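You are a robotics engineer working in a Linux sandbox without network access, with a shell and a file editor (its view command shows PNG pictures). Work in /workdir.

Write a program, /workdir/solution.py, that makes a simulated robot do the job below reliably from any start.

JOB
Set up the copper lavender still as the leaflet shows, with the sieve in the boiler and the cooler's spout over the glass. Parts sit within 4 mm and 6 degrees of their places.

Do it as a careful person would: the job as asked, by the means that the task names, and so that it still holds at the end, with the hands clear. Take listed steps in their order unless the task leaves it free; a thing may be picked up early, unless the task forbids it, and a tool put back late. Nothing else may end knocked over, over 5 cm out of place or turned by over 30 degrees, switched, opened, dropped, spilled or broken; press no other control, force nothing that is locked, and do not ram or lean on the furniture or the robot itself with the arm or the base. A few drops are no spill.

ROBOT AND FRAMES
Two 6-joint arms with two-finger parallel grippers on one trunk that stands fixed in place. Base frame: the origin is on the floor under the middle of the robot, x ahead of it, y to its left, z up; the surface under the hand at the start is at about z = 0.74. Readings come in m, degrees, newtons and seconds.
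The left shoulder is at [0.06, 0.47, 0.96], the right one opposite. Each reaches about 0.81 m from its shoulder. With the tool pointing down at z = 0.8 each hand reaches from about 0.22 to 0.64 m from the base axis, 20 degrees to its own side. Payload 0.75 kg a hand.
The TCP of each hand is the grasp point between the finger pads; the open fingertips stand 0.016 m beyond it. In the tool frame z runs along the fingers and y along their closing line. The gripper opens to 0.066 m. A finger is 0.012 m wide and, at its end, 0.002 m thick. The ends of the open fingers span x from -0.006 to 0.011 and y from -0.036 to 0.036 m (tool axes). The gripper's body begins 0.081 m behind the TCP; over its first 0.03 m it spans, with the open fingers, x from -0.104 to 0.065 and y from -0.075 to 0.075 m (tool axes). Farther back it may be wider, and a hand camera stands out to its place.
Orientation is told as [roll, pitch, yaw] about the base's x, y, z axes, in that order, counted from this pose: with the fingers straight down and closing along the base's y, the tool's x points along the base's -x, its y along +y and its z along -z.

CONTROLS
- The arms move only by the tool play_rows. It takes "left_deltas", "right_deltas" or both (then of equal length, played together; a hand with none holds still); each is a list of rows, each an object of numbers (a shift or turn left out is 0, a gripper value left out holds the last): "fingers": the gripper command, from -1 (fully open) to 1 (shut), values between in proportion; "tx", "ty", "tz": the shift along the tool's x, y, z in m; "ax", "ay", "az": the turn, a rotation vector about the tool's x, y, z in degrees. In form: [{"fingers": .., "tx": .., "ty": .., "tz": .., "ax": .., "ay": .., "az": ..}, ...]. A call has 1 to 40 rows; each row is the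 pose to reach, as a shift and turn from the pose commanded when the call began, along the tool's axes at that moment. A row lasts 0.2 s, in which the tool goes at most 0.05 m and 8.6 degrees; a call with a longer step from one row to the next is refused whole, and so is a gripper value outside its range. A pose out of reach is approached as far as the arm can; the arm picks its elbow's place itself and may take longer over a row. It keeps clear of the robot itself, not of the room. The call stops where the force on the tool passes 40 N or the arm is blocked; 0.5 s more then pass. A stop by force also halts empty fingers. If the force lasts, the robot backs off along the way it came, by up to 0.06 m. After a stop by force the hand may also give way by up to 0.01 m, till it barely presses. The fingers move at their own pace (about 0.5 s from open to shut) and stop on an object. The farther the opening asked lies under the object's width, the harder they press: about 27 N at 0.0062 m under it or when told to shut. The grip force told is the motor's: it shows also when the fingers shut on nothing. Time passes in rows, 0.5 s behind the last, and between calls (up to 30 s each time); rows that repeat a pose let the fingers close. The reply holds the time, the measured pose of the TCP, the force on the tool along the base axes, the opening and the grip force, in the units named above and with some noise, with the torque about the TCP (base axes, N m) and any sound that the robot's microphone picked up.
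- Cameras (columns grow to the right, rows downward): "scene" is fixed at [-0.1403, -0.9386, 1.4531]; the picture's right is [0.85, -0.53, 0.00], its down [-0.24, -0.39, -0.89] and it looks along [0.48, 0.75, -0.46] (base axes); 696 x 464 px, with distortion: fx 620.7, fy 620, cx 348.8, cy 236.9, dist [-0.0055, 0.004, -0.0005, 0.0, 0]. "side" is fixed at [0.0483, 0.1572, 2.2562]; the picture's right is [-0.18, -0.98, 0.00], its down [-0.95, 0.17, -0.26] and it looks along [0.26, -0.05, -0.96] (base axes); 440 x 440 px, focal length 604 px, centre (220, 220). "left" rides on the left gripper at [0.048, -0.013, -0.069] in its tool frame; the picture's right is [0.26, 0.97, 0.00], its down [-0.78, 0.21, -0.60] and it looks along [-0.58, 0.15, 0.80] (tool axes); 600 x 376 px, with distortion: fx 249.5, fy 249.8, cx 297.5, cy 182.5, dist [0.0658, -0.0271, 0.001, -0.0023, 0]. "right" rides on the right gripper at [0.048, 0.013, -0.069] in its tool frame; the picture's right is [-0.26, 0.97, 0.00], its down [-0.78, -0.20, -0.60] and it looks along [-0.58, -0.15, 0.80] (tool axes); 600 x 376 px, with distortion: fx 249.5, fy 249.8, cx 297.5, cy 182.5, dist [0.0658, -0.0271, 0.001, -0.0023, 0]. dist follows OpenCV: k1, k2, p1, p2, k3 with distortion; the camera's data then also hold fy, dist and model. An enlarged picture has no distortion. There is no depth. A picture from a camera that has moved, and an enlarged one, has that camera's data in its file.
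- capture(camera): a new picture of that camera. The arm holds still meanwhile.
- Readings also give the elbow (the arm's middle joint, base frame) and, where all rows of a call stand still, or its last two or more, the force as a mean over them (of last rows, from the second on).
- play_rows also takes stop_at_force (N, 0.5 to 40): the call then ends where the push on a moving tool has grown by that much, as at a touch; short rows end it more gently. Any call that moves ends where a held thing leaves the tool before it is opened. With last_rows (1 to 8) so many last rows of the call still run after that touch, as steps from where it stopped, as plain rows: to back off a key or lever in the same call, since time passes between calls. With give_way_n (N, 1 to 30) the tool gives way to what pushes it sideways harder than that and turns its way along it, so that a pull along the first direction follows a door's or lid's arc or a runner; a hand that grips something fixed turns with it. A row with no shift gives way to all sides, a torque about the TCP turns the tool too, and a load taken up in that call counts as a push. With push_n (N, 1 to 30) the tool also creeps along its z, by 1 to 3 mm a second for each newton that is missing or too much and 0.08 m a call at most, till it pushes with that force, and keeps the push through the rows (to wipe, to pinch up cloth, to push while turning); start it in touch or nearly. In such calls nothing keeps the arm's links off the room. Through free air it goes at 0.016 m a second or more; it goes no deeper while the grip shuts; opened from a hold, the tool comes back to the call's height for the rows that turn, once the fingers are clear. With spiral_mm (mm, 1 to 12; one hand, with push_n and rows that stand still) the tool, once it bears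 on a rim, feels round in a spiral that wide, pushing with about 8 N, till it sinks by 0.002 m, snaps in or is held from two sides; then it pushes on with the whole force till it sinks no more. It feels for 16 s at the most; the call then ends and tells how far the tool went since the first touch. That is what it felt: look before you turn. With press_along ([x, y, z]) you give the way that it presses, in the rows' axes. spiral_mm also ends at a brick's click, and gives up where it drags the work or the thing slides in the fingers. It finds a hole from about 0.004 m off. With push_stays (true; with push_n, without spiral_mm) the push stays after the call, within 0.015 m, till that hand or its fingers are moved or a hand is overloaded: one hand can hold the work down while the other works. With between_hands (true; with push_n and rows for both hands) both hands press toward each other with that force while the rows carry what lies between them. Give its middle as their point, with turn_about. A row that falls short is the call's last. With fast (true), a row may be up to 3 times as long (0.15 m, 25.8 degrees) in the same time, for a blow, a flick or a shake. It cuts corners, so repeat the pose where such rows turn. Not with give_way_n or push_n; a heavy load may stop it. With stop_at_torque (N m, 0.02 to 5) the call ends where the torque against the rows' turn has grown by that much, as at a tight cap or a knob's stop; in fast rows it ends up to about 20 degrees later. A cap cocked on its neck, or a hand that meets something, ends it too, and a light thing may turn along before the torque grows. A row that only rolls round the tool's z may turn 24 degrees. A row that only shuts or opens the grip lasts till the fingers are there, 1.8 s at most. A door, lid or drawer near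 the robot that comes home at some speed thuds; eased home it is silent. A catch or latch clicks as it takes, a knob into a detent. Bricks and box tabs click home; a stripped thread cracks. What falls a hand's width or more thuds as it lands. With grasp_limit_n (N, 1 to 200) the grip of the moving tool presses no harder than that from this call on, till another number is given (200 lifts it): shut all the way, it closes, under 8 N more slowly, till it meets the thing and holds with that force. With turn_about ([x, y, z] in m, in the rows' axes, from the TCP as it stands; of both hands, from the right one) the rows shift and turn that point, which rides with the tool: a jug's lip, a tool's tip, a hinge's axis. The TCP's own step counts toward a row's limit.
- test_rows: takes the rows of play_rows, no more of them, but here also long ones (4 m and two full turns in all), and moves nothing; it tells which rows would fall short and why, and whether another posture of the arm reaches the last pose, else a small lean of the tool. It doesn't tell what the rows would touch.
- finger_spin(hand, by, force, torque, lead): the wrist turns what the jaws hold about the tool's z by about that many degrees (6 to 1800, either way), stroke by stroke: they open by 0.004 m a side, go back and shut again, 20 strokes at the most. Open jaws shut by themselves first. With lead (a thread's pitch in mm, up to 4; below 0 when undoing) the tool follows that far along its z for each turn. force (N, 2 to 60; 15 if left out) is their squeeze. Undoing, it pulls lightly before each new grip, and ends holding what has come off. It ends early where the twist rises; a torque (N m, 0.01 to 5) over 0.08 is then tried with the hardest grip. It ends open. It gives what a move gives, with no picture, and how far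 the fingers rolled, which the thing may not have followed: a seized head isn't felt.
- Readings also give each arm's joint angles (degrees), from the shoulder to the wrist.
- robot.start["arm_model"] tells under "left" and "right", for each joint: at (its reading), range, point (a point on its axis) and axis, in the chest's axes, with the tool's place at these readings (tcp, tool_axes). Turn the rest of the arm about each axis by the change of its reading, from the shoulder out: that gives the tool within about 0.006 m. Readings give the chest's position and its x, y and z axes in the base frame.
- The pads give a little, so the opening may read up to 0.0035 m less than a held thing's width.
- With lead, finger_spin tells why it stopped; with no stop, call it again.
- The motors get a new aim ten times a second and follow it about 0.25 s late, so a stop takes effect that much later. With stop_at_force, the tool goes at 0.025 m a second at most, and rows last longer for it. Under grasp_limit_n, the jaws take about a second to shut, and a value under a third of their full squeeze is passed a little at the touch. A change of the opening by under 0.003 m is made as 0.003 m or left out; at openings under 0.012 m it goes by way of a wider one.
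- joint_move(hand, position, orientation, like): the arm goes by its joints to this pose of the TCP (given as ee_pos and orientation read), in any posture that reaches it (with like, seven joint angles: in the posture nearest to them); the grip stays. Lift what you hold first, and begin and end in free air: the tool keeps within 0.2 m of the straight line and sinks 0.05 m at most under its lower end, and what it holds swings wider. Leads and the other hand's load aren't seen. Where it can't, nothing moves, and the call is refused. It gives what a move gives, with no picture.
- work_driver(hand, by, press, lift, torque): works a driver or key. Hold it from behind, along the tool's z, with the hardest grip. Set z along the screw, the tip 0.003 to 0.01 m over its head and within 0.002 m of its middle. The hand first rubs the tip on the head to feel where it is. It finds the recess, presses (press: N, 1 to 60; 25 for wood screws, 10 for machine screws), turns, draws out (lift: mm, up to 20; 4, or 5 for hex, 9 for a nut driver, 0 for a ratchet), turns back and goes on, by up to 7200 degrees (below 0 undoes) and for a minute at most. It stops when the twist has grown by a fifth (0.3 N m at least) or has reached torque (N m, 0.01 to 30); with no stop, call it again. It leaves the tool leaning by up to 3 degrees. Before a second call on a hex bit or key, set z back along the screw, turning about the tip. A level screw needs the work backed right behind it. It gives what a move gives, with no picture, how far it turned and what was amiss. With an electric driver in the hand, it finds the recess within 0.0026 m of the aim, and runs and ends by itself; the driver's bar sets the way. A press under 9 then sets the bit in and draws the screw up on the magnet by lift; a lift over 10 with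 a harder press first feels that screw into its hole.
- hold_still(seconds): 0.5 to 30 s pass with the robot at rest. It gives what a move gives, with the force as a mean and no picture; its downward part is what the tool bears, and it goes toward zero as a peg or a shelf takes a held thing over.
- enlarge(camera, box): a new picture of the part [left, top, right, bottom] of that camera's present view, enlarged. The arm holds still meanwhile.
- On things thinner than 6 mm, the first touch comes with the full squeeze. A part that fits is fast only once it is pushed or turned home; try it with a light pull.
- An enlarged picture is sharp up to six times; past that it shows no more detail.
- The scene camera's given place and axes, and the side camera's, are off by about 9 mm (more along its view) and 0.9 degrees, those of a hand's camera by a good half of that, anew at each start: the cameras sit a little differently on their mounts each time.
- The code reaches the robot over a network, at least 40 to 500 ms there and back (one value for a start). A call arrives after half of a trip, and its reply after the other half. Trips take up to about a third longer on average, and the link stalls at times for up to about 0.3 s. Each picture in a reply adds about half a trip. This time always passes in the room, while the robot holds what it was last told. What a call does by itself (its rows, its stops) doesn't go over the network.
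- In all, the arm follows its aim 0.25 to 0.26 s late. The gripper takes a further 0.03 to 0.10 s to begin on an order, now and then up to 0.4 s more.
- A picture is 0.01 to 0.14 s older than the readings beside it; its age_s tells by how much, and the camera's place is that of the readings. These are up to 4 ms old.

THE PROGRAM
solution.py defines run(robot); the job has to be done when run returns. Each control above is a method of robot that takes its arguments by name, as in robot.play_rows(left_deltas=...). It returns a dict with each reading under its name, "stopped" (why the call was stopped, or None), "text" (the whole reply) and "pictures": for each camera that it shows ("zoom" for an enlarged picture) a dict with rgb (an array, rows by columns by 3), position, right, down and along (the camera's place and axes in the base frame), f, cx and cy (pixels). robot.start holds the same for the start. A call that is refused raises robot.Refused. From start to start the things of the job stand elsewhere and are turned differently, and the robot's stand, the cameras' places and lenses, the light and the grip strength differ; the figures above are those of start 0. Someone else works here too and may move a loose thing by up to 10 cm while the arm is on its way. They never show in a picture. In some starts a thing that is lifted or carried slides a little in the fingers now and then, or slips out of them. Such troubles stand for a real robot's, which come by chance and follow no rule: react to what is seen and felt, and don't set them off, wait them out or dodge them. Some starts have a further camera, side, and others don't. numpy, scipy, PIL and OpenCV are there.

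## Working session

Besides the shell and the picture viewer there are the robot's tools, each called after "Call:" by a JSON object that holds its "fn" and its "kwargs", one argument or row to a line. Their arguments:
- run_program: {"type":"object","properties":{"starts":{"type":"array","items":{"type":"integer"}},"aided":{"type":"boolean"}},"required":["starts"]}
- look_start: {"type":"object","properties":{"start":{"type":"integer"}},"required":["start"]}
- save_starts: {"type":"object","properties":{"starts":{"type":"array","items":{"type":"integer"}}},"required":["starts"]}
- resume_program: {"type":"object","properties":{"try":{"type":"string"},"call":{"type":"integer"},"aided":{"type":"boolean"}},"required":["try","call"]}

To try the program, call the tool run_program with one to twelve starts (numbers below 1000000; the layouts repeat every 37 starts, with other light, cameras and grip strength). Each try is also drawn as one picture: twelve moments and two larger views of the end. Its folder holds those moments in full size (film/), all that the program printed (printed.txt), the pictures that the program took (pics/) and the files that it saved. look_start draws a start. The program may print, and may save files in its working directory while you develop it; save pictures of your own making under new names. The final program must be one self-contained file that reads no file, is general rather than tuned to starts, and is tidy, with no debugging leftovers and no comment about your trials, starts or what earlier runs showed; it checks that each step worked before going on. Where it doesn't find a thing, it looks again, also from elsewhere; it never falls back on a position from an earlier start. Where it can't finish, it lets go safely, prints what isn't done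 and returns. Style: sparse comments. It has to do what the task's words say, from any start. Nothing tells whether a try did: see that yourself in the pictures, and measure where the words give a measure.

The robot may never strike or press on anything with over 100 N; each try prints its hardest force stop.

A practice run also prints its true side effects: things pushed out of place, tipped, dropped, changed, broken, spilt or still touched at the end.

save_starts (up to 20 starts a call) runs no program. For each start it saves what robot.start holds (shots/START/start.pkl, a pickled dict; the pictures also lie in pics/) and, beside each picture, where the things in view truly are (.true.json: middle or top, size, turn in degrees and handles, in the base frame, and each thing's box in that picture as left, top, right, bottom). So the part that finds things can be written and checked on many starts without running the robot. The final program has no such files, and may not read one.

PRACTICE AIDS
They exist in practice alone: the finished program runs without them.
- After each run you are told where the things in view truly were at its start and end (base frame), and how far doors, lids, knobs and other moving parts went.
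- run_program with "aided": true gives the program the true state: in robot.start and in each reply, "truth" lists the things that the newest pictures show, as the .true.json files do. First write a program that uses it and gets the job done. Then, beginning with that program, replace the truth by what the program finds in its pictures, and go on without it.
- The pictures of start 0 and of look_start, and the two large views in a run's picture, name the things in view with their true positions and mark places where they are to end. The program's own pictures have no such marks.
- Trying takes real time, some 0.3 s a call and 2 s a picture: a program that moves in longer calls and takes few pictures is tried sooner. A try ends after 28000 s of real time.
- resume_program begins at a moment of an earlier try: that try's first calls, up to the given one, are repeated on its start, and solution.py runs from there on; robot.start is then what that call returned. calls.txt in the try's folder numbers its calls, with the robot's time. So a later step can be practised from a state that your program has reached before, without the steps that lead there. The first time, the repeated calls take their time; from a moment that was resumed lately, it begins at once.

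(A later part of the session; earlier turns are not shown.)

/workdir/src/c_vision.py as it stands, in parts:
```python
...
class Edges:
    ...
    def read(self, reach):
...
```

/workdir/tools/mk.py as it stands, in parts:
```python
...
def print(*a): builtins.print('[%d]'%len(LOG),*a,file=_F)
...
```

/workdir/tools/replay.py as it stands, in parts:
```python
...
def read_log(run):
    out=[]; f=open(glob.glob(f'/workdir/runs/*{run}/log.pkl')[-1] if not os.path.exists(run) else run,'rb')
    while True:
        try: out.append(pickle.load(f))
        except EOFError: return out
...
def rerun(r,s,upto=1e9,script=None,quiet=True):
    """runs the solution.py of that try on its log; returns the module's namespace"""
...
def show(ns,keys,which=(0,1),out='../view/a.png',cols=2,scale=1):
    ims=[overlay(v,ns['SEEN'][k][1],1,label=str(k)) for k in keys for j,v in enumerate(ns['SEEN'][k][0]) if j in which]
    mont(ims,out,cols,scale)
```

View /workdir/view/a.png

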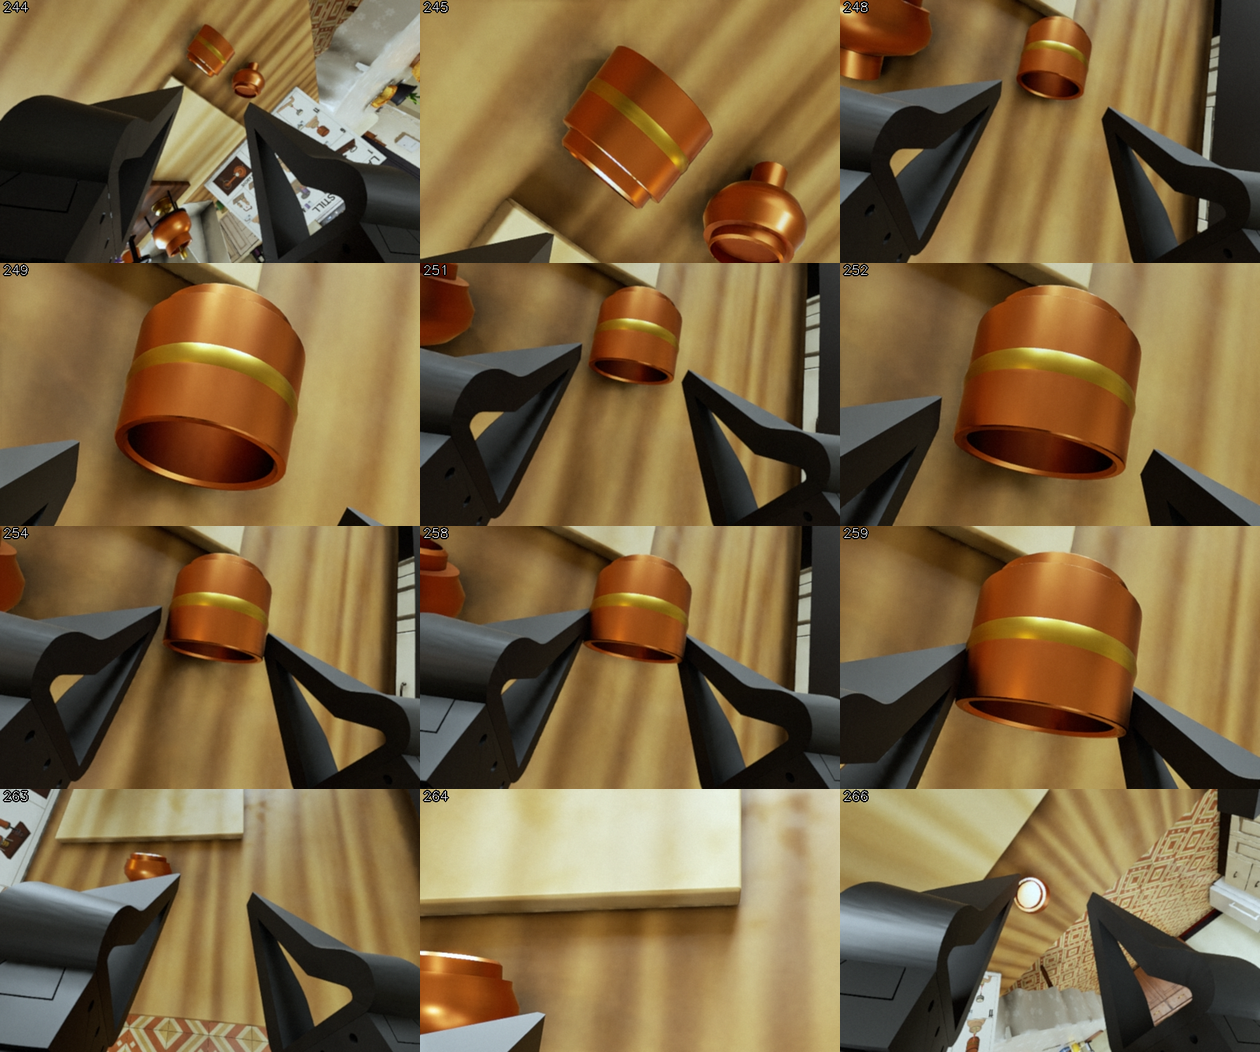

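```bash
cd /workdir; grep -H "left the tool\|slipped out\|shifted in\|isn't where" runs/01[0-5]_*/dbg.txt | cut -c1-170; echo; awk -F'[][]' '$2>=440 && $2<=520' runs/015_start3/dbg.txt | cut -c1-330
```

```text
runs/012_start12/dbg.txt:[84] the spirit burner isn't where it was
runs/012_start18/dbg.txt:[80] the spirit burner isn't where it was
runs/012_start34/dbg.txt:[59] the spirit burner isn't where it was
runs/012_start34/dbg.txt:[241] the boiler has shifted in the fingers
runs/012_start5/dbg.txt:[346] the right arm stopped: stopped in row 6 (right hand): the held thing left the tool; the commanded pose is now the measured one
runs/012_start8/dbg.txt:[260] the left arm stopped: stopped in row 7 (left hand): the held thing left the tool; the commanded pose is now the measured one
runs/015_start11/dbg.txt:[315] the left arm stopped: stopped in row 5 (left hand): the held thing left the tool; the commanded pose is now the measured one
runs/015_start11/dbg.txt:[382] the left arm stopped: stopped in row 15 (left hand): the held thing left the tool; the commanded pose is now the measured one
runs/015_start15/dbg.txt:[381] the swan neck has shifted in the fingers
runs/015_start15/dbg.txt:[411] the swan neck has shifted in the fingers
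runs/015_start15/dbg.txt:[482] the thermometer has shifted in the fingers
runs/015_start16/dbg.txt:[364] the cooler has shifted in the fingers
runs/015_start16/dbg.txt:[402] the right arm stopped: stopped in row 11 (right hand): the held thing left the tool; the commanded pose is now the measured one
runs/015_start16/dbg.txt:[481] the swan neck has shifted in the fingers
runs/015_start16/dbg.txt:[489] the swan neck has shifted in the fingers
runs/015_start2/dbg.txt:[224] the sieve has shifted in the fingers
runs/015_start2/dbg.txt:[261] the left arm stopped: stopped in row 12 (left hand): the held thing left the tool; the commanded pose is now the measured one
runs/015_start27/dbg.txt:[326] the onion head has shifted in the fingers
runs/015_start27/dbg.txt:[363] the cooler has shifted in the fingers
runs/015_start27/dbg.txt:[450] the swan neck has shifted in the fingers
runs/015_start27/dbg.txt:[458] the swan neck has shifted in the fingers
runs/015_start3/dbg.txt:[72] the right arm stopped: stopped in row 12 (right hand): the held thing left the tool; the commanded pose is now the measured one
runs/015_start3/dbg.txt:[93] the right arm stopped: stopped in row 9 (right hand): the held thing left the tool; the commanded pose is now the measured one
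runs/015_start3/dbg.txt:[316] the onion head has shifted in the fingers
runs/015_start3/dbg.txt:[342] the cooler isn't where it was
runs/015_start3/dbg.txt:[418] the cooling coil has shifted in the fingers
runs/015_start3/dbg.txt:[462] the swan neck has shifted in the fingers
runs/015_start3/dbg.txt:[487] the swan neck has shifted in the fingers
runs/015_start3/dbg.txt:[503] the swan neck has shifted in the fingers
runs/015_start34/dbg.txt:[298] the left arm stopped: stopped in row 13 (left hand): the held thing left the tool; the commanded pose is now the measured one
runs/015_start34/dbg.txt:[401] the left arm stopped: stopped in row 6 (left hand): the held thing left the tool; the commanded pose is now the measured one
runs/015_start34/dbg.txt:[553] the swan neck has shifted in the fingers
runs/015_start34/dbg.txt:[557] the swan neck has shifted in the fingers
runs/015_start36/dbg.txt:[561] the thermometer isn't where it was
runs/015_start36/dbg.txt:[630] the thermometer has shifted in the fingers
runs/015_start7/dbg.txt:[421] the swan neck has shifted in the fingers
runs/015_start7/dbg.txt:[425] the swan neck has shifted in the fingers

[440] right observe [ 0.   0.2 -0.5  0.1  0.   0.2] sd [0.1 0.1 0.2 0.  0.  0. ] | board 0.90/189 | stand 0.56/894 | collecti 0.43/254 | boiler 0.59/181 | column 0.35/85 | cooler 0.65/525 | cooling  0.55/337 [ 1.8  2.6 -1.   0.2 -0.7 -0.2]
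[440] misfit cooling coil [ 0.8  2.5 -1.3  0.2 -0.7 -0. ] True
[443] right observe [0.1 0.4 0.2 0.  0.  0. ] sd [0.4 0.4 0.4 0.1 0.1 0.1] | board 0.51/672
[446] right observe [ 0.1 -0.3  0.1  0.1  0.1  0. ] sd [0.5 0.4 0.3 0.1 0.1 0.1] | board 0.63/514
[446] found swan neck 0.65 [ 0.616 -0.398  0.802] tilt 0 [-0.  0.  1.] 
[446] ===== swan neck  771.5
[446] plan swan neck  right seat cost 3.7 width 12 tilts 52u 51u drop 0.0 [67. 37.] [ 81. -30.]
[450] right observe [-0.   0.3  0.1 -0.   0.1  0.1] sd [0.5 0.4 0.4 0.1 0.2 0.2] | board 0.62/160 | swan nec 0.60/420 [ 0.1 -0.2 -0.1 -0.  -0.1 -0.1]
[453] right observe [-0.1 -0.1 -0.2  0.   0.   0. ] sd [0.5 0.3 0.3 0.1 0.2 0.2] | board 0.62/133 | swan nec 0.58/434 [ 0.   0.2  0.1 -0.   0.1 -0. ]
[455] right observe [ 0.  0.  0. -0.  0.  0.] sd [0.5 0.3 0.3 0.1 0.2 0.2] | board 0.58/66 | swan nec 0.61/197 [ 0.1 -0.1 -0.1  0.3  0.  -0. ]
[459] closed swan neck 0.0107 33.2 [ 0.  -0.5  0.2  0.   0.1  0. ]
[462] right observe [-0.1  0.1 -0.1 -0.   0.   0. ] sd [0.5 0.3 0.4 0.1 0.2 0.2] | board 0.79/149 | swan nec 0.52/299 [-0.6 -0.5  0.2 -0.9  0.3  0.2]
[462] rival 0.0 0.54 > 0.48 [-2.3 -1.   5.7  2.3 -3.6 -0.3]
[462] the swan neck has shifted in the fingers
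[463] plan swan neck held right seat cost 0.6 width 12 tilts 51u 49u drop 0.0 [66. 34.] [ 78. -32.]
[466] right observe [ 0.1 -0.1  0.4 -0.1 -0.1 -0. ] sd [0.3 0.4 0.3 0.1 0.1 0.1] | board 0.90/64 | stand 0.46/197 | boiler 0.62/334 | column 0.43/311 | onion he 0.53/131 | swan nec 0.58/291 [-0.4  0.1 -1.   0.1 -3.1  0. ]
[470] right observe [-0.3 -0.1  0.1  0.  -0.   0. ] sd [0.2 0.3 0.3 0.1 0.1 0.1] | board 0.91/66 | stand 0.48/229 | boiler 0.63/333 | column 0.43/312 | onion he 0.46/108 | swan nec 0.60/285 [ 1.  -0.  -0.2 -0.8 -1.2 -0.1]
[475] right observe [-0.5  0.1  0.2 -0.1 -0.1  0. ] sd [0.2 0.3 0.3 0.1 0.1 0.1] | board 0.88/68 | stand 0.46/239 | boiler 0.63/338 | column 0.40/307 | onion he 0.41/80 | swan nec 0.63/293 [ 1.  -0.  -0.3 -0.3  0.1 -0.1]
[475] down swan neck 0.0 [ 1.6  2.9  5.1 -0.2 -1.   0.8]
[475] the swan neck doesn't go in
[476] plan swan neck held right seat cost 1.5 width 12 tilts 50u 49u drop 0.0 [ 73. -30.] [ 75. -27.]
[479] right observe [ 0.6  0.3  0.5  0.1 -0.3 -0.1] sd [0.2 0.3 0.3 0.1 0.1 0.1] | board 0.89/65 | stand 0.51/194 | boiler 0.62/326 | column 0.42/305 | onion he 0.49/126 | swan nec 0.59/289 [-0.2  0.   0.3  0.3  0.1  0.1]
[483] right observe [-0.7 -0.3 -0.1 -0.1  0.2  0.1] sd [0.2 0.3 0.3 0.1 0.1 0.1] | board 0.88/70 | stand 0.46/259 | boiler 0.62/339 | column 0.42/310 | onion he 0.42/93 | swan nec 0.60/288 [ 0.2  0.   0.1  0.6 -0.2 -0. ]
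[487] right observe [-0.  -0.2  0.1 -0.1 -0.1 -0. ] sd [0.2 0.3 0.3 0.1 0.1 0.1] | board 0.89/70 | stand 0.44/263 | boiler 0.62/339 | column 0.38/301 | onion he 0.33/76 | swan nec 0.62/288 [ 0.2  0.1  0.2  0.3 -1.7  0.8]
[487] the swan neck has shifted in the fingers
[488] plan swan neck held right seat cost 1.4 width 12 tilts 48u 48u drop 0.0 [ 70. -32.] [ 72. -29.]
[491] right observe [ 0.1  0.2  0.2  0.  -0.  -0. ] sd [0.2 0.3 0.3 0.1 0.1 0.1] | board 0.89/67 | stand 0.50/248 | boiler 0.64/327 | column 0.41/294 | onion he 0.44/111 | swan nec 0.58/288 [ 0.2  0.  -0.1  0.3  0.  -0.2]
[494] right observe [-0.1 -0.  -0.   0.   0.   0. ] sd [0.2 0.3 0.3 0.1 0.1 0.1] | board 0.89/69 | stand 0.48/278 | boiler 0.64/343 | column 0.40/300 | onion he 0.37/93 | swan nec 0.63/293 [ 0.7 -0.  -0.1  0.2 -0.8 -0.1]
[499] right observe [-0.2 -0.3  0.1 -0.1  0.  -0. ] sd [0.2 0.3 0.3 0.1 0.1 0.1] | board 0.89/73 | stand 0.47/270 | boiler 0.62/340 | column 0.38/289 | onion he 0.29/66 | swan nec 0.59/295 [-0.1  0.1  0.6  0.8 -3.9  0.8]
[499] down swan neck 0.0 [ 4.7  6.4 -3.9  4.3 -1.2  1.6]
[499] let go swan neck [ 4.7  6.4 -3.9  4.3 -1.2  1.6]
[499] the right arm falls short
[500] plan swan neck held right seat cost 2.2 width 12 tilts 48u 46o drop 0.0 [ 67. -32.] [ 66. -30.]
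[503] right observe [-0.2  0.1  0.1 -0.   0.  -0. ] sd [0.3 0.3 0.3 0.1 0.1 0.1] | board 0.91/71 | stand 0.52/263 | boiler 0.64/310 | column 0.38/297 | onion he 0.41/104 | swan nec 0.61/285 [ 1.2 -0.1 -0.  -0.6 -1.3 -0.9]
[503] the swan neck has shifted in the fingers
[503] plan swan neck held right set down [ 0.44 -0.61  0.74] tilt 1 cost 11.2 width 12 tilts 46o 46o drop 0.0 [ 62. -34.] [124.  39.]
[506] right observe [0. 0. 0. 0. 0. 0.] sd [0.8 0.8 0.8 0.2 0.2 0.2] | swan nec 0.66/287 [ 0.4  0.1 -1.1 -0.6  3.1 -0.1]
[511] right observe [0. 0. 0. 0. 0. 0.] sd [0.9 0.8 0.8 0.2 0.2 0.2] | swan nec 0.70/279 [ 0.1  0.  -0.4 -0.4  0.  -0. ]
[516] right observe [0. 0. 0. 0. 0. 0.] sd [1.  0.8 0.9 0.2 0.2 0.2] | swan nec 0.65/288 [-1.9  0.  -0.6 -0.5 -0.7 -0.1]
[516] down swan neck 0.0 [ 0.6  0.5 -0.4  0.3  0.2  0.5]
[516] let go swan neck [ 0.6  0.5 -0.4  0.3  0.2  0.5]
```

```bash
cd /workdir/tools; export OMP_NUM_THREADS=1 OPENBLAS_NUM_THREADS=1; cat > drops.py <<'E'
from replay import *
import re
for d in sorted(sum([glob.glob('/workdir/runs/%s_start*'%a) for a in sys.argv[1:]],[])):
    lines=open(d+'/dbg.txt').read().split('\n'); L=None
    for j,l in enumerate(lines):
        if 'left the tool' in l or 'slipped out' in l:
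            L=L or read_log(d+'/log.pkl'); i=int(l[1:l.index(']')])-1
            h='left' if 'the left arm' in l else 'right'
            name=[x for x in lines[:j] if '=====' in x][-1].split('===== ')[1].rsplit(' ',1)[0].replace('aside','').strip()
            was=[x for x in lines[:j] if 'found '+name in x][-1]
            nxt=[x for x in lines[j:] if 'found '+name in x or 'misfit '+name in x][:1]
            print(d[-11:],name,'at',L[i][2].get(h+'_ee_pos'),'| was',was.split(name)[1][5:40],'| then',nxt[0][:80] if nxt else None)
E
python drops.py 012 015; python replay.py 15 3 463 503
```

```text
/012_start5 cooling coil at [0.574, -0.1914, 0.9344] | was  [ 0.541 -0.204  0.799] tilt 0 0.53 | then [353] found cooling coil 0.47 [ 0.546 -0.203  0.799] tilt 0 0.5758291067245354
/012_start8 onion head at [0.5665, 0.1999, 0.898] | was  [0.534 0.253 0.782] tilt 0  | then [273] found onion head 0.44 [0.546 0.223 0.782] tilt 0 
015_start11 spirit burner at [0.3739, 0.1896, 0.7919] | was  [0.405 0.175 0.765] tilt 26 [-0.4  | then [325] found spirit burner 0.57 [0.403 0.175 0.764] tilt 23 [-0.4  0.   0.9] 
015_start11 spirit burner at [0.3389, 0.1572, 0.8103] | was  [0.398 0.181 0.764] tilt 19 [-0.3  | then None
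015_start16 cooling coil at [0.5325, -0.4418, 0.9339] | was  [ 0.503 -0.558  0.787] tilt 0 [-0. | then [415] found cooling coil 0.33 [ 0.589 -0.562  0.76 ] tilt 95 [-0.  -1.  -0.1] 
/015_start2 column at [0.4473, 0.3693, 0.8264] | was  [0.436 0.37  0.769] tilt 89 [0. 1. | then None
/015_start3 spirit burner at [0.5356, -0.0325, 0.9094] | was  [ 0.362 -0.042  0.757] tilt 0 [0.  | then [80] found spirit burner 0.63 [ 0.495 -0.017  0.785] tilt 0 [-0.  0.  1.] 
/015_start3 spirit burner at [0.4959, -0.0233, 0.8817] | was  [ 0.495 -0.017  0.785] tilt 0 [-0. | then [100] found spirit burner 0.59 [ 0.499 -0.019  0.785] tilt 0 [0. 0. 1.] 
015_start34 column at [0.5121, 0.0357, 0.8479] | was  [0.633 0.098 0.775] tilt 0 [0. 0.  | then [313] found column 0.54 [0.562 0.101 0.775] tilt 0 [0. 0. 1.] 
015_start34 onion head at [0.5235, 0.2172, 0.8261] | was  [0.514 0.241 0.782] tilt 0 [ 0. -0 | then [411] found onion head 0.62 [0.514 0.24  0.782] tilt 0 [0. 0. 1.] 
463 right 28 t 806.4 w 0.0107 F 32.5 [-0.1, -0.5, -1.9]  []
466 right 5 t 809.2 w 0.0107 F 33.0 [-0.3, 0.1, -2.1]  []
467 right 6 t 811.2 w 0.0107 F 33.6 [0.6, -0.3, -0.6]  []
470 right 5 t 813.8 w 0.0107 F 33.3 [-0.8, -0.4, -1.3]  []
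471 right 7 t 815.9 w 0.0107 F 33.5 [1.6, 2.3, 0.8]  []
472 right 6 t 817.8 w 0.0107 F 33.2 [-1.1, 0.2, 3.4]  []
475 right 7 t 820.9 w 0.0107 F 33.2 [-1.1, -1.1, -2.3]  []
476 right 8 t 823.2 w 0.0107 F 32.9 [1.0, 0.8, -0.9]  []
479 right 5 t 825.9 w 0.0107 F 32.6 [1.0, 1.3, -0.4]  []
480 right 6 t 827.8 w 0.0107 F 32.7 [-1.6, -0.8, -1.7]  []
483 right 5 t 830.4 w 0.0107 F 33.2 [2.1, 3.0, 0.0]  []
484 right 8 t 832.7 w 0.0107 F 33.0 [0.3, -0.3, -0.4]  []
487 right 8 t 836.0 w 0.0107 F 33.3 [1.3, -0.9, -1.4]  []
488 right 6 t 838.1 w 0.0107 F 32.4 [-0.3, 0.4, -2.1]  []
491 right 6 t 841.0 w 0.0107 F 33.3 [1.3, 0.4, -0.9]  []
494 right 5 t 843.7 w 0.0107 F 32.6 [-1.3, -2.4, -2.1]  []
495 right 8 t 846.0 w 0.0107 F 32.8 [0.8, 1.4, 0.5]  []
496 right 6 t 847.9 w 0.0109 F 32.8 [0.3, 0.3, 1.3]  []
499 right 8 t 851.2 w 0.0107 F 32.6 [-0.6, -0.8, -2.4]  []
500 right 9 t 853.8 w 0.0107 F 33.0 [0.8, 0.1, -0.4]  []
503 right 27 t 870.6 w 0.0107 F 33.2 [1.1, 0.4, -0.9]  []
```

View /workdir/view/a.png

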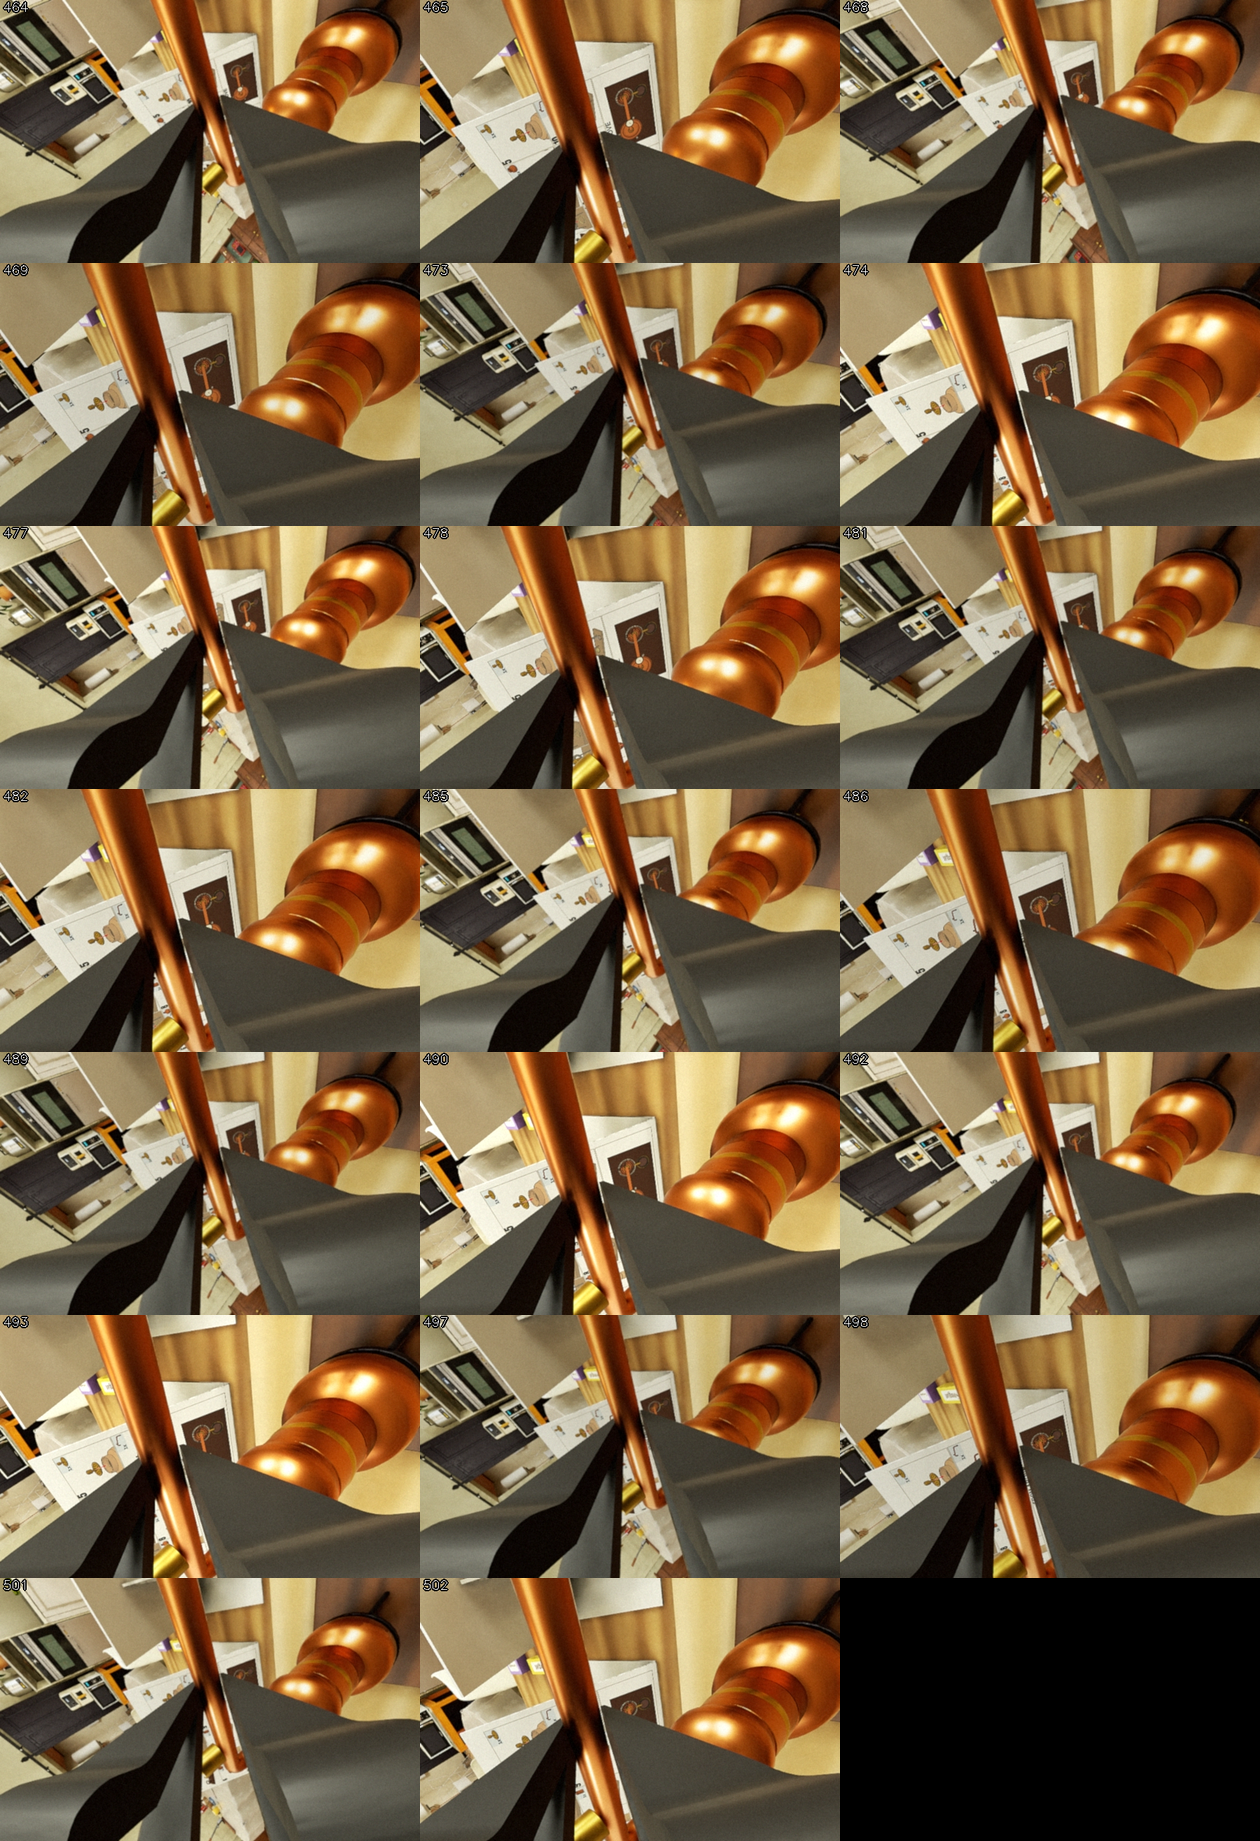

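```bash
cd /workdir/tools; export OMP_NUM_THREADS=1 OPENBLAS_NUM_THREADS=1; for s in 15 16 27 34 7 36 32; do echo == $s; awk '/===== swan neck/{p=1} /===== thermo/{p=0} p' ../runs/015_start$s/dbg.txt | sed -E 's/observe.*\| (swan nec [^|]*).*/obs \1/' | grep -v observe | awk '/closed/{p=1} p||/plan/' | cut -c1-130; done; ls ../runs/015_start3 ../runs/015_start3/film
```

```text
== 15
[362] plan swan neck  right seat cost 3.8 width 12 tilts 51u 51u drop 0.0 [64. 41.] [ 79. -27.]
[375] closed swan neck 0.01 28.5 [-0.1 -1.2 -0.2 -0.   0.  -0.3]
[378] right obs swan nec 0.69/245 [-0.6 -1.  -0.7  0.4 -1.  -0.2]
[381] right obs swan nec 0.64/239 [-1.2 -0.1 -1.7  2.   0.7  0.2]
[381] the swan neck has shifted in the fingers
[381] plan swan neck held right seat cost 0.2 width 10 tilts 50u 49u drop 0.0 [ 75. -32.] [ 77. -33.]
[384] right obs swan nec 0.63/235 [-0.  -0.  -0.1  0.9  0.5 -0.1]
[389] right obs swan nec 0.66/238 [-0.1 -0.1  0.2  0.4 -0.2 -0.1]
[397] right obs swan nec 0.69/229 [ 0.7 -0.1 -1.7 -0.3  3.  -0.5]
[397] down swan neck 0.0 [-2.  -0.6  7.1 -2.2 -0.4 -1.6]
[397] the swan neck doesn't go in
[398] plan swan neck held right seat cost 1.5 width 10 tilts 49u 49u drop 0.0 [ 72. -39.] [ 78. -39.]
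[401] right obs swan nec 0.66/228 [-0.3  0.1 -0.4 -0.3  0.5  0.2]
[405] right obs swan nec 0.67/226 [-0.   0.  -0.1 -0.   0.2  0.1]
[411] right obs swan nec 0.72/221 [ 0.7 -0.  -1.6 -1.2  2.8 -0.6]
[411] the swan neck has shifted in the fingers
[412] plan swan neck held right seat cost 1.2 width 10 tilts 50u 51u drop 0.0 [ 74. -43.] [ 81. -41.]
[415] right obs swan nec 0.67/226 [-0.3 -0.  -0.6  1.1  0.1 -0.3]
[419] right obs swan nec 0.72/223 [-0.5 -0.1 -0.4  0.8  0.3 -0. ]
[423] right obs swan nec 0.71/225 [-0.1 -0.1  0.2  0.5 -0.4  0. ]
[423] down swan neck 0.0 [ 0.2  1.2  0.4  0.7 -0.6 -0.1]
[423] let go swan neck [ 0.2  1.2  0.4  0.7 -0.6 -0.1]
[428] right obs swan nec 0.55/404 [-1.2 -1.5  0.2  0.   0.9 -1.4]
[428] misfit swan neck [-1.2 -1.5  0.3  0.   0.9 -1.4] True
[434] found thermometer 0.52 [ 0.316 -0.338  0.755] tilt 179 [ 0. -0. -1.] 
== 16
[465] plan swan neck  right seat cost 3.8 width 12 tilts 52u 51u drop 0.0 [64. 33.] [ 80. -35.]
[478] closed swan neck 0.0111 20.9 [ 0.2  0.9 -1.   0.1  0.   0.1]
[481] right obs swan nec 0.56/306 [ 0.7 -0.4  1.  -1.9 -0.7  0.3]
[481] rival 0.0 0.58 > 0.52 [-2.2 -0.8  7.1  0.5 -4.4 -0.1]
[481] the swan neck has shifted in the fingers
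[482] plan swan neck held right seat cost 0.6 width 12 tilts 52u 50u drop 0.0 [64. 30.] [ 78. -32.]
[485] right obs swan nec 0.62/298 [ 0.7  0.1 -2.3 -0.8  1.2  0.4]
[489] right obs swan nec 0.68/301 [ 0.9 -0.  -2.8 -1.6  1.9  0.2]
[489] the swan neck has shifted in the fingers
[490] plan swan neck held right seat cost 0.3 width 12 tilts 51u 53u drop 0.0 [ 76. -36.] [ 81. -28.]
[493] right obs swan nec 0.64/304 [ 0.4  0.  -0.3 -0.5  0.1  0.1]
[497] right obs swan nec 0.62/304 [ 0.1  0.  -0.   0.1 -0.   0. ]
[500] right obs swan nec 0.64/305 [ 0.1 -0.  -0.3  0.1  0.   0.2]
[500] down swan neck 0.0 [ 0.4 -0.9 -0.4  0.3  0.1 -0.3]
[500] let go swan neck [ 0.4 -0.9 -0.4  0.3  0.1 -0.3]
[505] right obs swan nec 0.62/423 [ 0.3 -0.3 -0.4  0.3 -0.  -0.5]
[505] misfit swan neck [ 0.2 -0.3 -0.3  0.3 -0.  -0.4] True
[511] found thermometer 0.45 [ 0.417 -0.391  0.753] tilt 0 [-0. -0.  1.] 
== 27
[434] plan swan neck  right seat cost 3.9 width 12 tilts 42u 42u drop 0.0 [58. 33.] [ 55. -45.]
[447] closed swan neck 0.0108 32.5 [ 0.4  0.1 -0.  -0.1 -0.  -0.1]
[450] right obs swan nec 0.54/263 [ 0.6 -0.5  0.1  1.2  0.5  0.1]
[450] rival 0.0 0.63 > 0.50 [-5.5 -1.2  7.9  0.4 -6.1 -0.6]
[450] the swan neck has shifted in the fingers
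[451] plan swan neck held right seat cost 0.7 width 12 tilts 41u 40u drop 0.0 [57. 31.] [ 51. -41.]
[454] right obs swan nec 0.57/244 [-0.7  0.2 -1.4  1.   1.6  0.5]
[458] right obs swan nec 0.51/239 [ 0.3  0.2 -0.6  0.2  0.4 -0.1]
[458] rival 0.0 0.51 > 0.46 [ 0.7  0.9 -6.5 -0.5  6.   0.5]
[458] the swan neck has shifted in the fingers
[459] plan swan neck held right seat cost 0.2 width 12 tilts 39u 41u drop 0.0 [ 44. -46.] [ 58. -47.]
[462] right obs swan nec 0.60/254 [-0.8 -0.3  1.4  0.7 -1.3 -0.1]
[466] right obs swan nec 0.50/255 [-0.1  0.   0.2  0.6  0.3 -0.1]
[472] right obs swan nec 0.54/253 [-0.4 -0.   0.1  1.1  0.2 -0.2]
[472] down swan neck 0.0 [ 0.6  2.4  1.2 -0.  -1.4  0.1]
[472] let go swan neck [ 0.6  2.4  1.2 -0.  -1.4  0.1]
[477] right obs swan nec 0.44/415 [-1.8  1.   0.1 -0.4  1.  -1. ]
[477] misfit swan neck [-1.9  0.9  0.1 -0.4  1.  -0.9] True
[483] found thermometer 0.49 [ 0.366 -0.203  0.755] tilt 90 [-1.  0. -0.] 
== 34
[539] plan swan neck  right seat cost 4.1 width 12 tilts 42u 42u drop 0.0 [54. 25.] [ 59. -57.]
[550] closed swan neck 0.0108 32.7 [-1.9 -1.2 -0.9  0.   0.2 -0.3]
[553] right obs swan nec 0.61/298 [-0.3 -0.5 -0.1  0.6  0.2  0. ]
[553] rival 0.0 0.62 > 0.56 [-2.1 -1.1  7.  -0.7 -8.4 -0.6]
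[553] the swan neck has shifted in the fingers
[554] plan swan neck held right seat cost 0.6 width 12 tilts 41u 41u drop 0.0 [51. 20.] [ 53. -49.]
[557] right obs swan nec 0.52/262 [-0.1  0.7 -1.2 -0.2  1.2  0.2]
[557] rival 0.0 0.58 > 0.48 [ 2.5  0.5 -2.1 -1.7  6.7  1. ]
[557] the swan neck has shifted in the fingers
[558] plan swan neck held right seat cost 0.2 width 12 tilts 40u 44u drop 0.0 [ 47. -52.] [ 61. -53.]
[561] right obs swan nec 0.66/273 [-0.3 -0.1  0.7 -0.2 -0.5  0.1]
[565] right obs swan nec 0.66/273 [-0.  -0.   0.  -0.1 -0.  -0. ]
[571] right obs swan nec 0.66/262 [-0.   0.  -0.6 -0.4  0.3  0.1]
[571] down swan neck 0.0 [-0.3 -0.8  0.8 -0.2  0.1 -0.3]
[571] let go swan neck [-0.3 -0.8  0.8 -0.2  0.1 -0.3]
[576] right obs swan nec 0.65/423 [-0.1  0.5 -0.1  0.1  0.2 -0.2]
[576] misfit swan neck [-0.1  0.5 -0.   0.1  0.2 -0.2] True
[582] found thermometer 0.58 [ 0.482 -0.111  0.765] tilt 0 [-0.  0.  1.] 
== 7
[405] plan swan neck  right seat cost 4.1 width 12 tilts 45u 46u drop 0.0 [67. 50.] [ 54. -45.]
[418] closed swan neck 0.011 22.4 [ 0.6  0.  -0.3  0.1 -0.2  0. ]
[421] right obs swan nec 0.58/167 [ 0.5 -0.6  0.3 -0.1  1.5  0.5]
[421] rival 0.0 0.63 > 0.50 [ 1.4 -1.3  4.3 -0.3 -4.9 -0.5]
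[421] the swan neck has shifted in the fingers
[422] plan swan neck held right seat cost 0.9 width 12 tilts 44u 44u drop 0.0 [63. 44.] [ 50. -39.]
[425] right obs swan nec 0.66/169 [-0.8  0.6 -3.8 -0.   4.4  1. ]
[425] the swan neck has shifted in the fingers
[426] plan swan neck held right seat cost 0.3 width 12 tilts 43u 46u drop 0.0 [ 42. -41.] [ 54. -44.]
[429] right obs swan nec 0.70/166 [ 0.3  0.2 -0.6 -0.2  0.2  0.2]
[433] right obs swan nec 0.72/165 [ 0.4  0.1 -0.4 -0.2 -0.1  0. ]
[437] right obs swan nec 0.66/167 [ 0.5 -0.1 -0.2 -0.3  0.4  0. ]
[437] down swan neck 0.0 [ 0.5  1.2  0.9 -0.3 -0.  -0. ]
[437] let go swan neck [ 0.5  1.2  0.9 -0.3 -0.  -0. ]
[442] right obs swan nec 0.55/397 [0.2 0.5 0.1 0.1 0.7 0.5]
[442] misfit swan neck [0.2 0.5 0.2 0.1 0.7 0.5] True
[448] found thermometer 0.50 [ 0.404 -0.336  0.765] tilt 0 [0. 0. 1.] 
== 36
[521] plan swan neck  right seat cost 3.7 width 12 tilts 50u 50u drop 0.0 [65. 26.] [ 93. -31.]
[532] closed swan neck 0.0109 27.7 [-0.7 -0.3  0.2 -0.3  0.2  0. ]
[535] right obs swan nec 0.59/328 [ 0.1 -0.6 -0.1  0.9  0.4  0.3]
[538] right obs swan nec 0.63/329 [-0.3 -0.   0.5 -0.2 -0.7  0.1]
[541] right obs swan nec 0.63/326 [ 0.1 -0.   0.1 -0.2 -0.2 -0. ]
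[546] right obs swan nec 0.64/323 [-0.3 -0.   0.1 -0.1 -0.1  0.2]
[546] down swan neck 0.0 [ 0.7  0.1  0.6  0.2  0.  -0.1]
[546] let go swan neck [ 0.7  0.1  0.6  0.2  0.  -0.1]
[551] right obs swan nec 0.58/444 [ 0.2 -0.2 -0.   0.   0.4 -0.4]
[551] misfit swan neck [ 0.3 -0.2 -0.1  0.   0.4 -0.4] True
[554] right obs swan nec 0.39/12
[557] found thermometer 0.50 [ 0.451 -0.295  0.765] tilt 0 [-0. -0.  1.] 
== 32
[391] plan swan neck  right seat cost 6.4 width 12 tilts 63u 63u drop 0.0 [61. 52.] [ 44. -68.]
[403] closed swan neck 0.0109 32.7 [-0.2 -0.5 -1.  -0.1  0.1  0.2]
[406] right obs swan nec 0.63/195 [ 0.  -0.7 -0.8 -1.1 -0.1  1.4]
[409] right obs swan nec 0.57/199 [ 0.2  0.5 -0.4 -1.6  0.2  1.1]
[413] right obs swan nec 0.60/192 [ 0.1 -0.   0.1 -0.7 -0.   0.6]
[417] right obs swan nec 0.65/166 [ 0.1 -0.1 -0.  -0.2  0.5  0.2]
[417] down swan neck 0.0 [-1.2  0.9 -0.3  0.1  0.1 -0. ]
[417] let go swan neck [-1.2  0.9 -0.3  0.1  0.1 -0. ]
[422] right obs swan nec 0.60/352 [ 0.1  1.  -0.1  0.2  0.1  0.4]
[422] misfit swan neck [ 0.   0.9 -0.   0.2  0.1  0.4] True
[425] right obs swan nec 0.44/19
[428] found thermometer 0.54 [ 0.414 -0.141  0.765] tilt 0 [-0. -0.  1.] 
../runs/015_start3:
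calls.txt
dbg.txt
film
film.png
log.pkl
pics
printed.txt
solution.py

../runs/015_start3/film:
00_0s.png
01_42s.png
02_88s.png
03_126s.png
04_188s.png
05_236s.png
06_332s.png
07_414s.png
08_577s.png
09_797s.png
10_886s.png
11_1035s.png
```

```bash
cd /workdir/tools; export OMP_NUM_THREADS=1 OPENBLAS_NUM_THREADS=1; cat > n1.py <<'E'
from replay import *
r,s,upto=map(int,sys.argv[1:4])
ns=rerun(r,s,upto)
keys=[int(k) for k in sys.argv[4:]]
print(list(ns['SEEN']))
show(ns,keys,cols=2,scale=1.3)
E
time python n1.py 15 27 463 450 454 458
```

```text
end
[412, 417, 420, 423, 428, 431, 434, 438, 441, 443, 450, 454, 458, 462]
real	1m0.347s
user	0m59.914s
sys	0m0.500s
```

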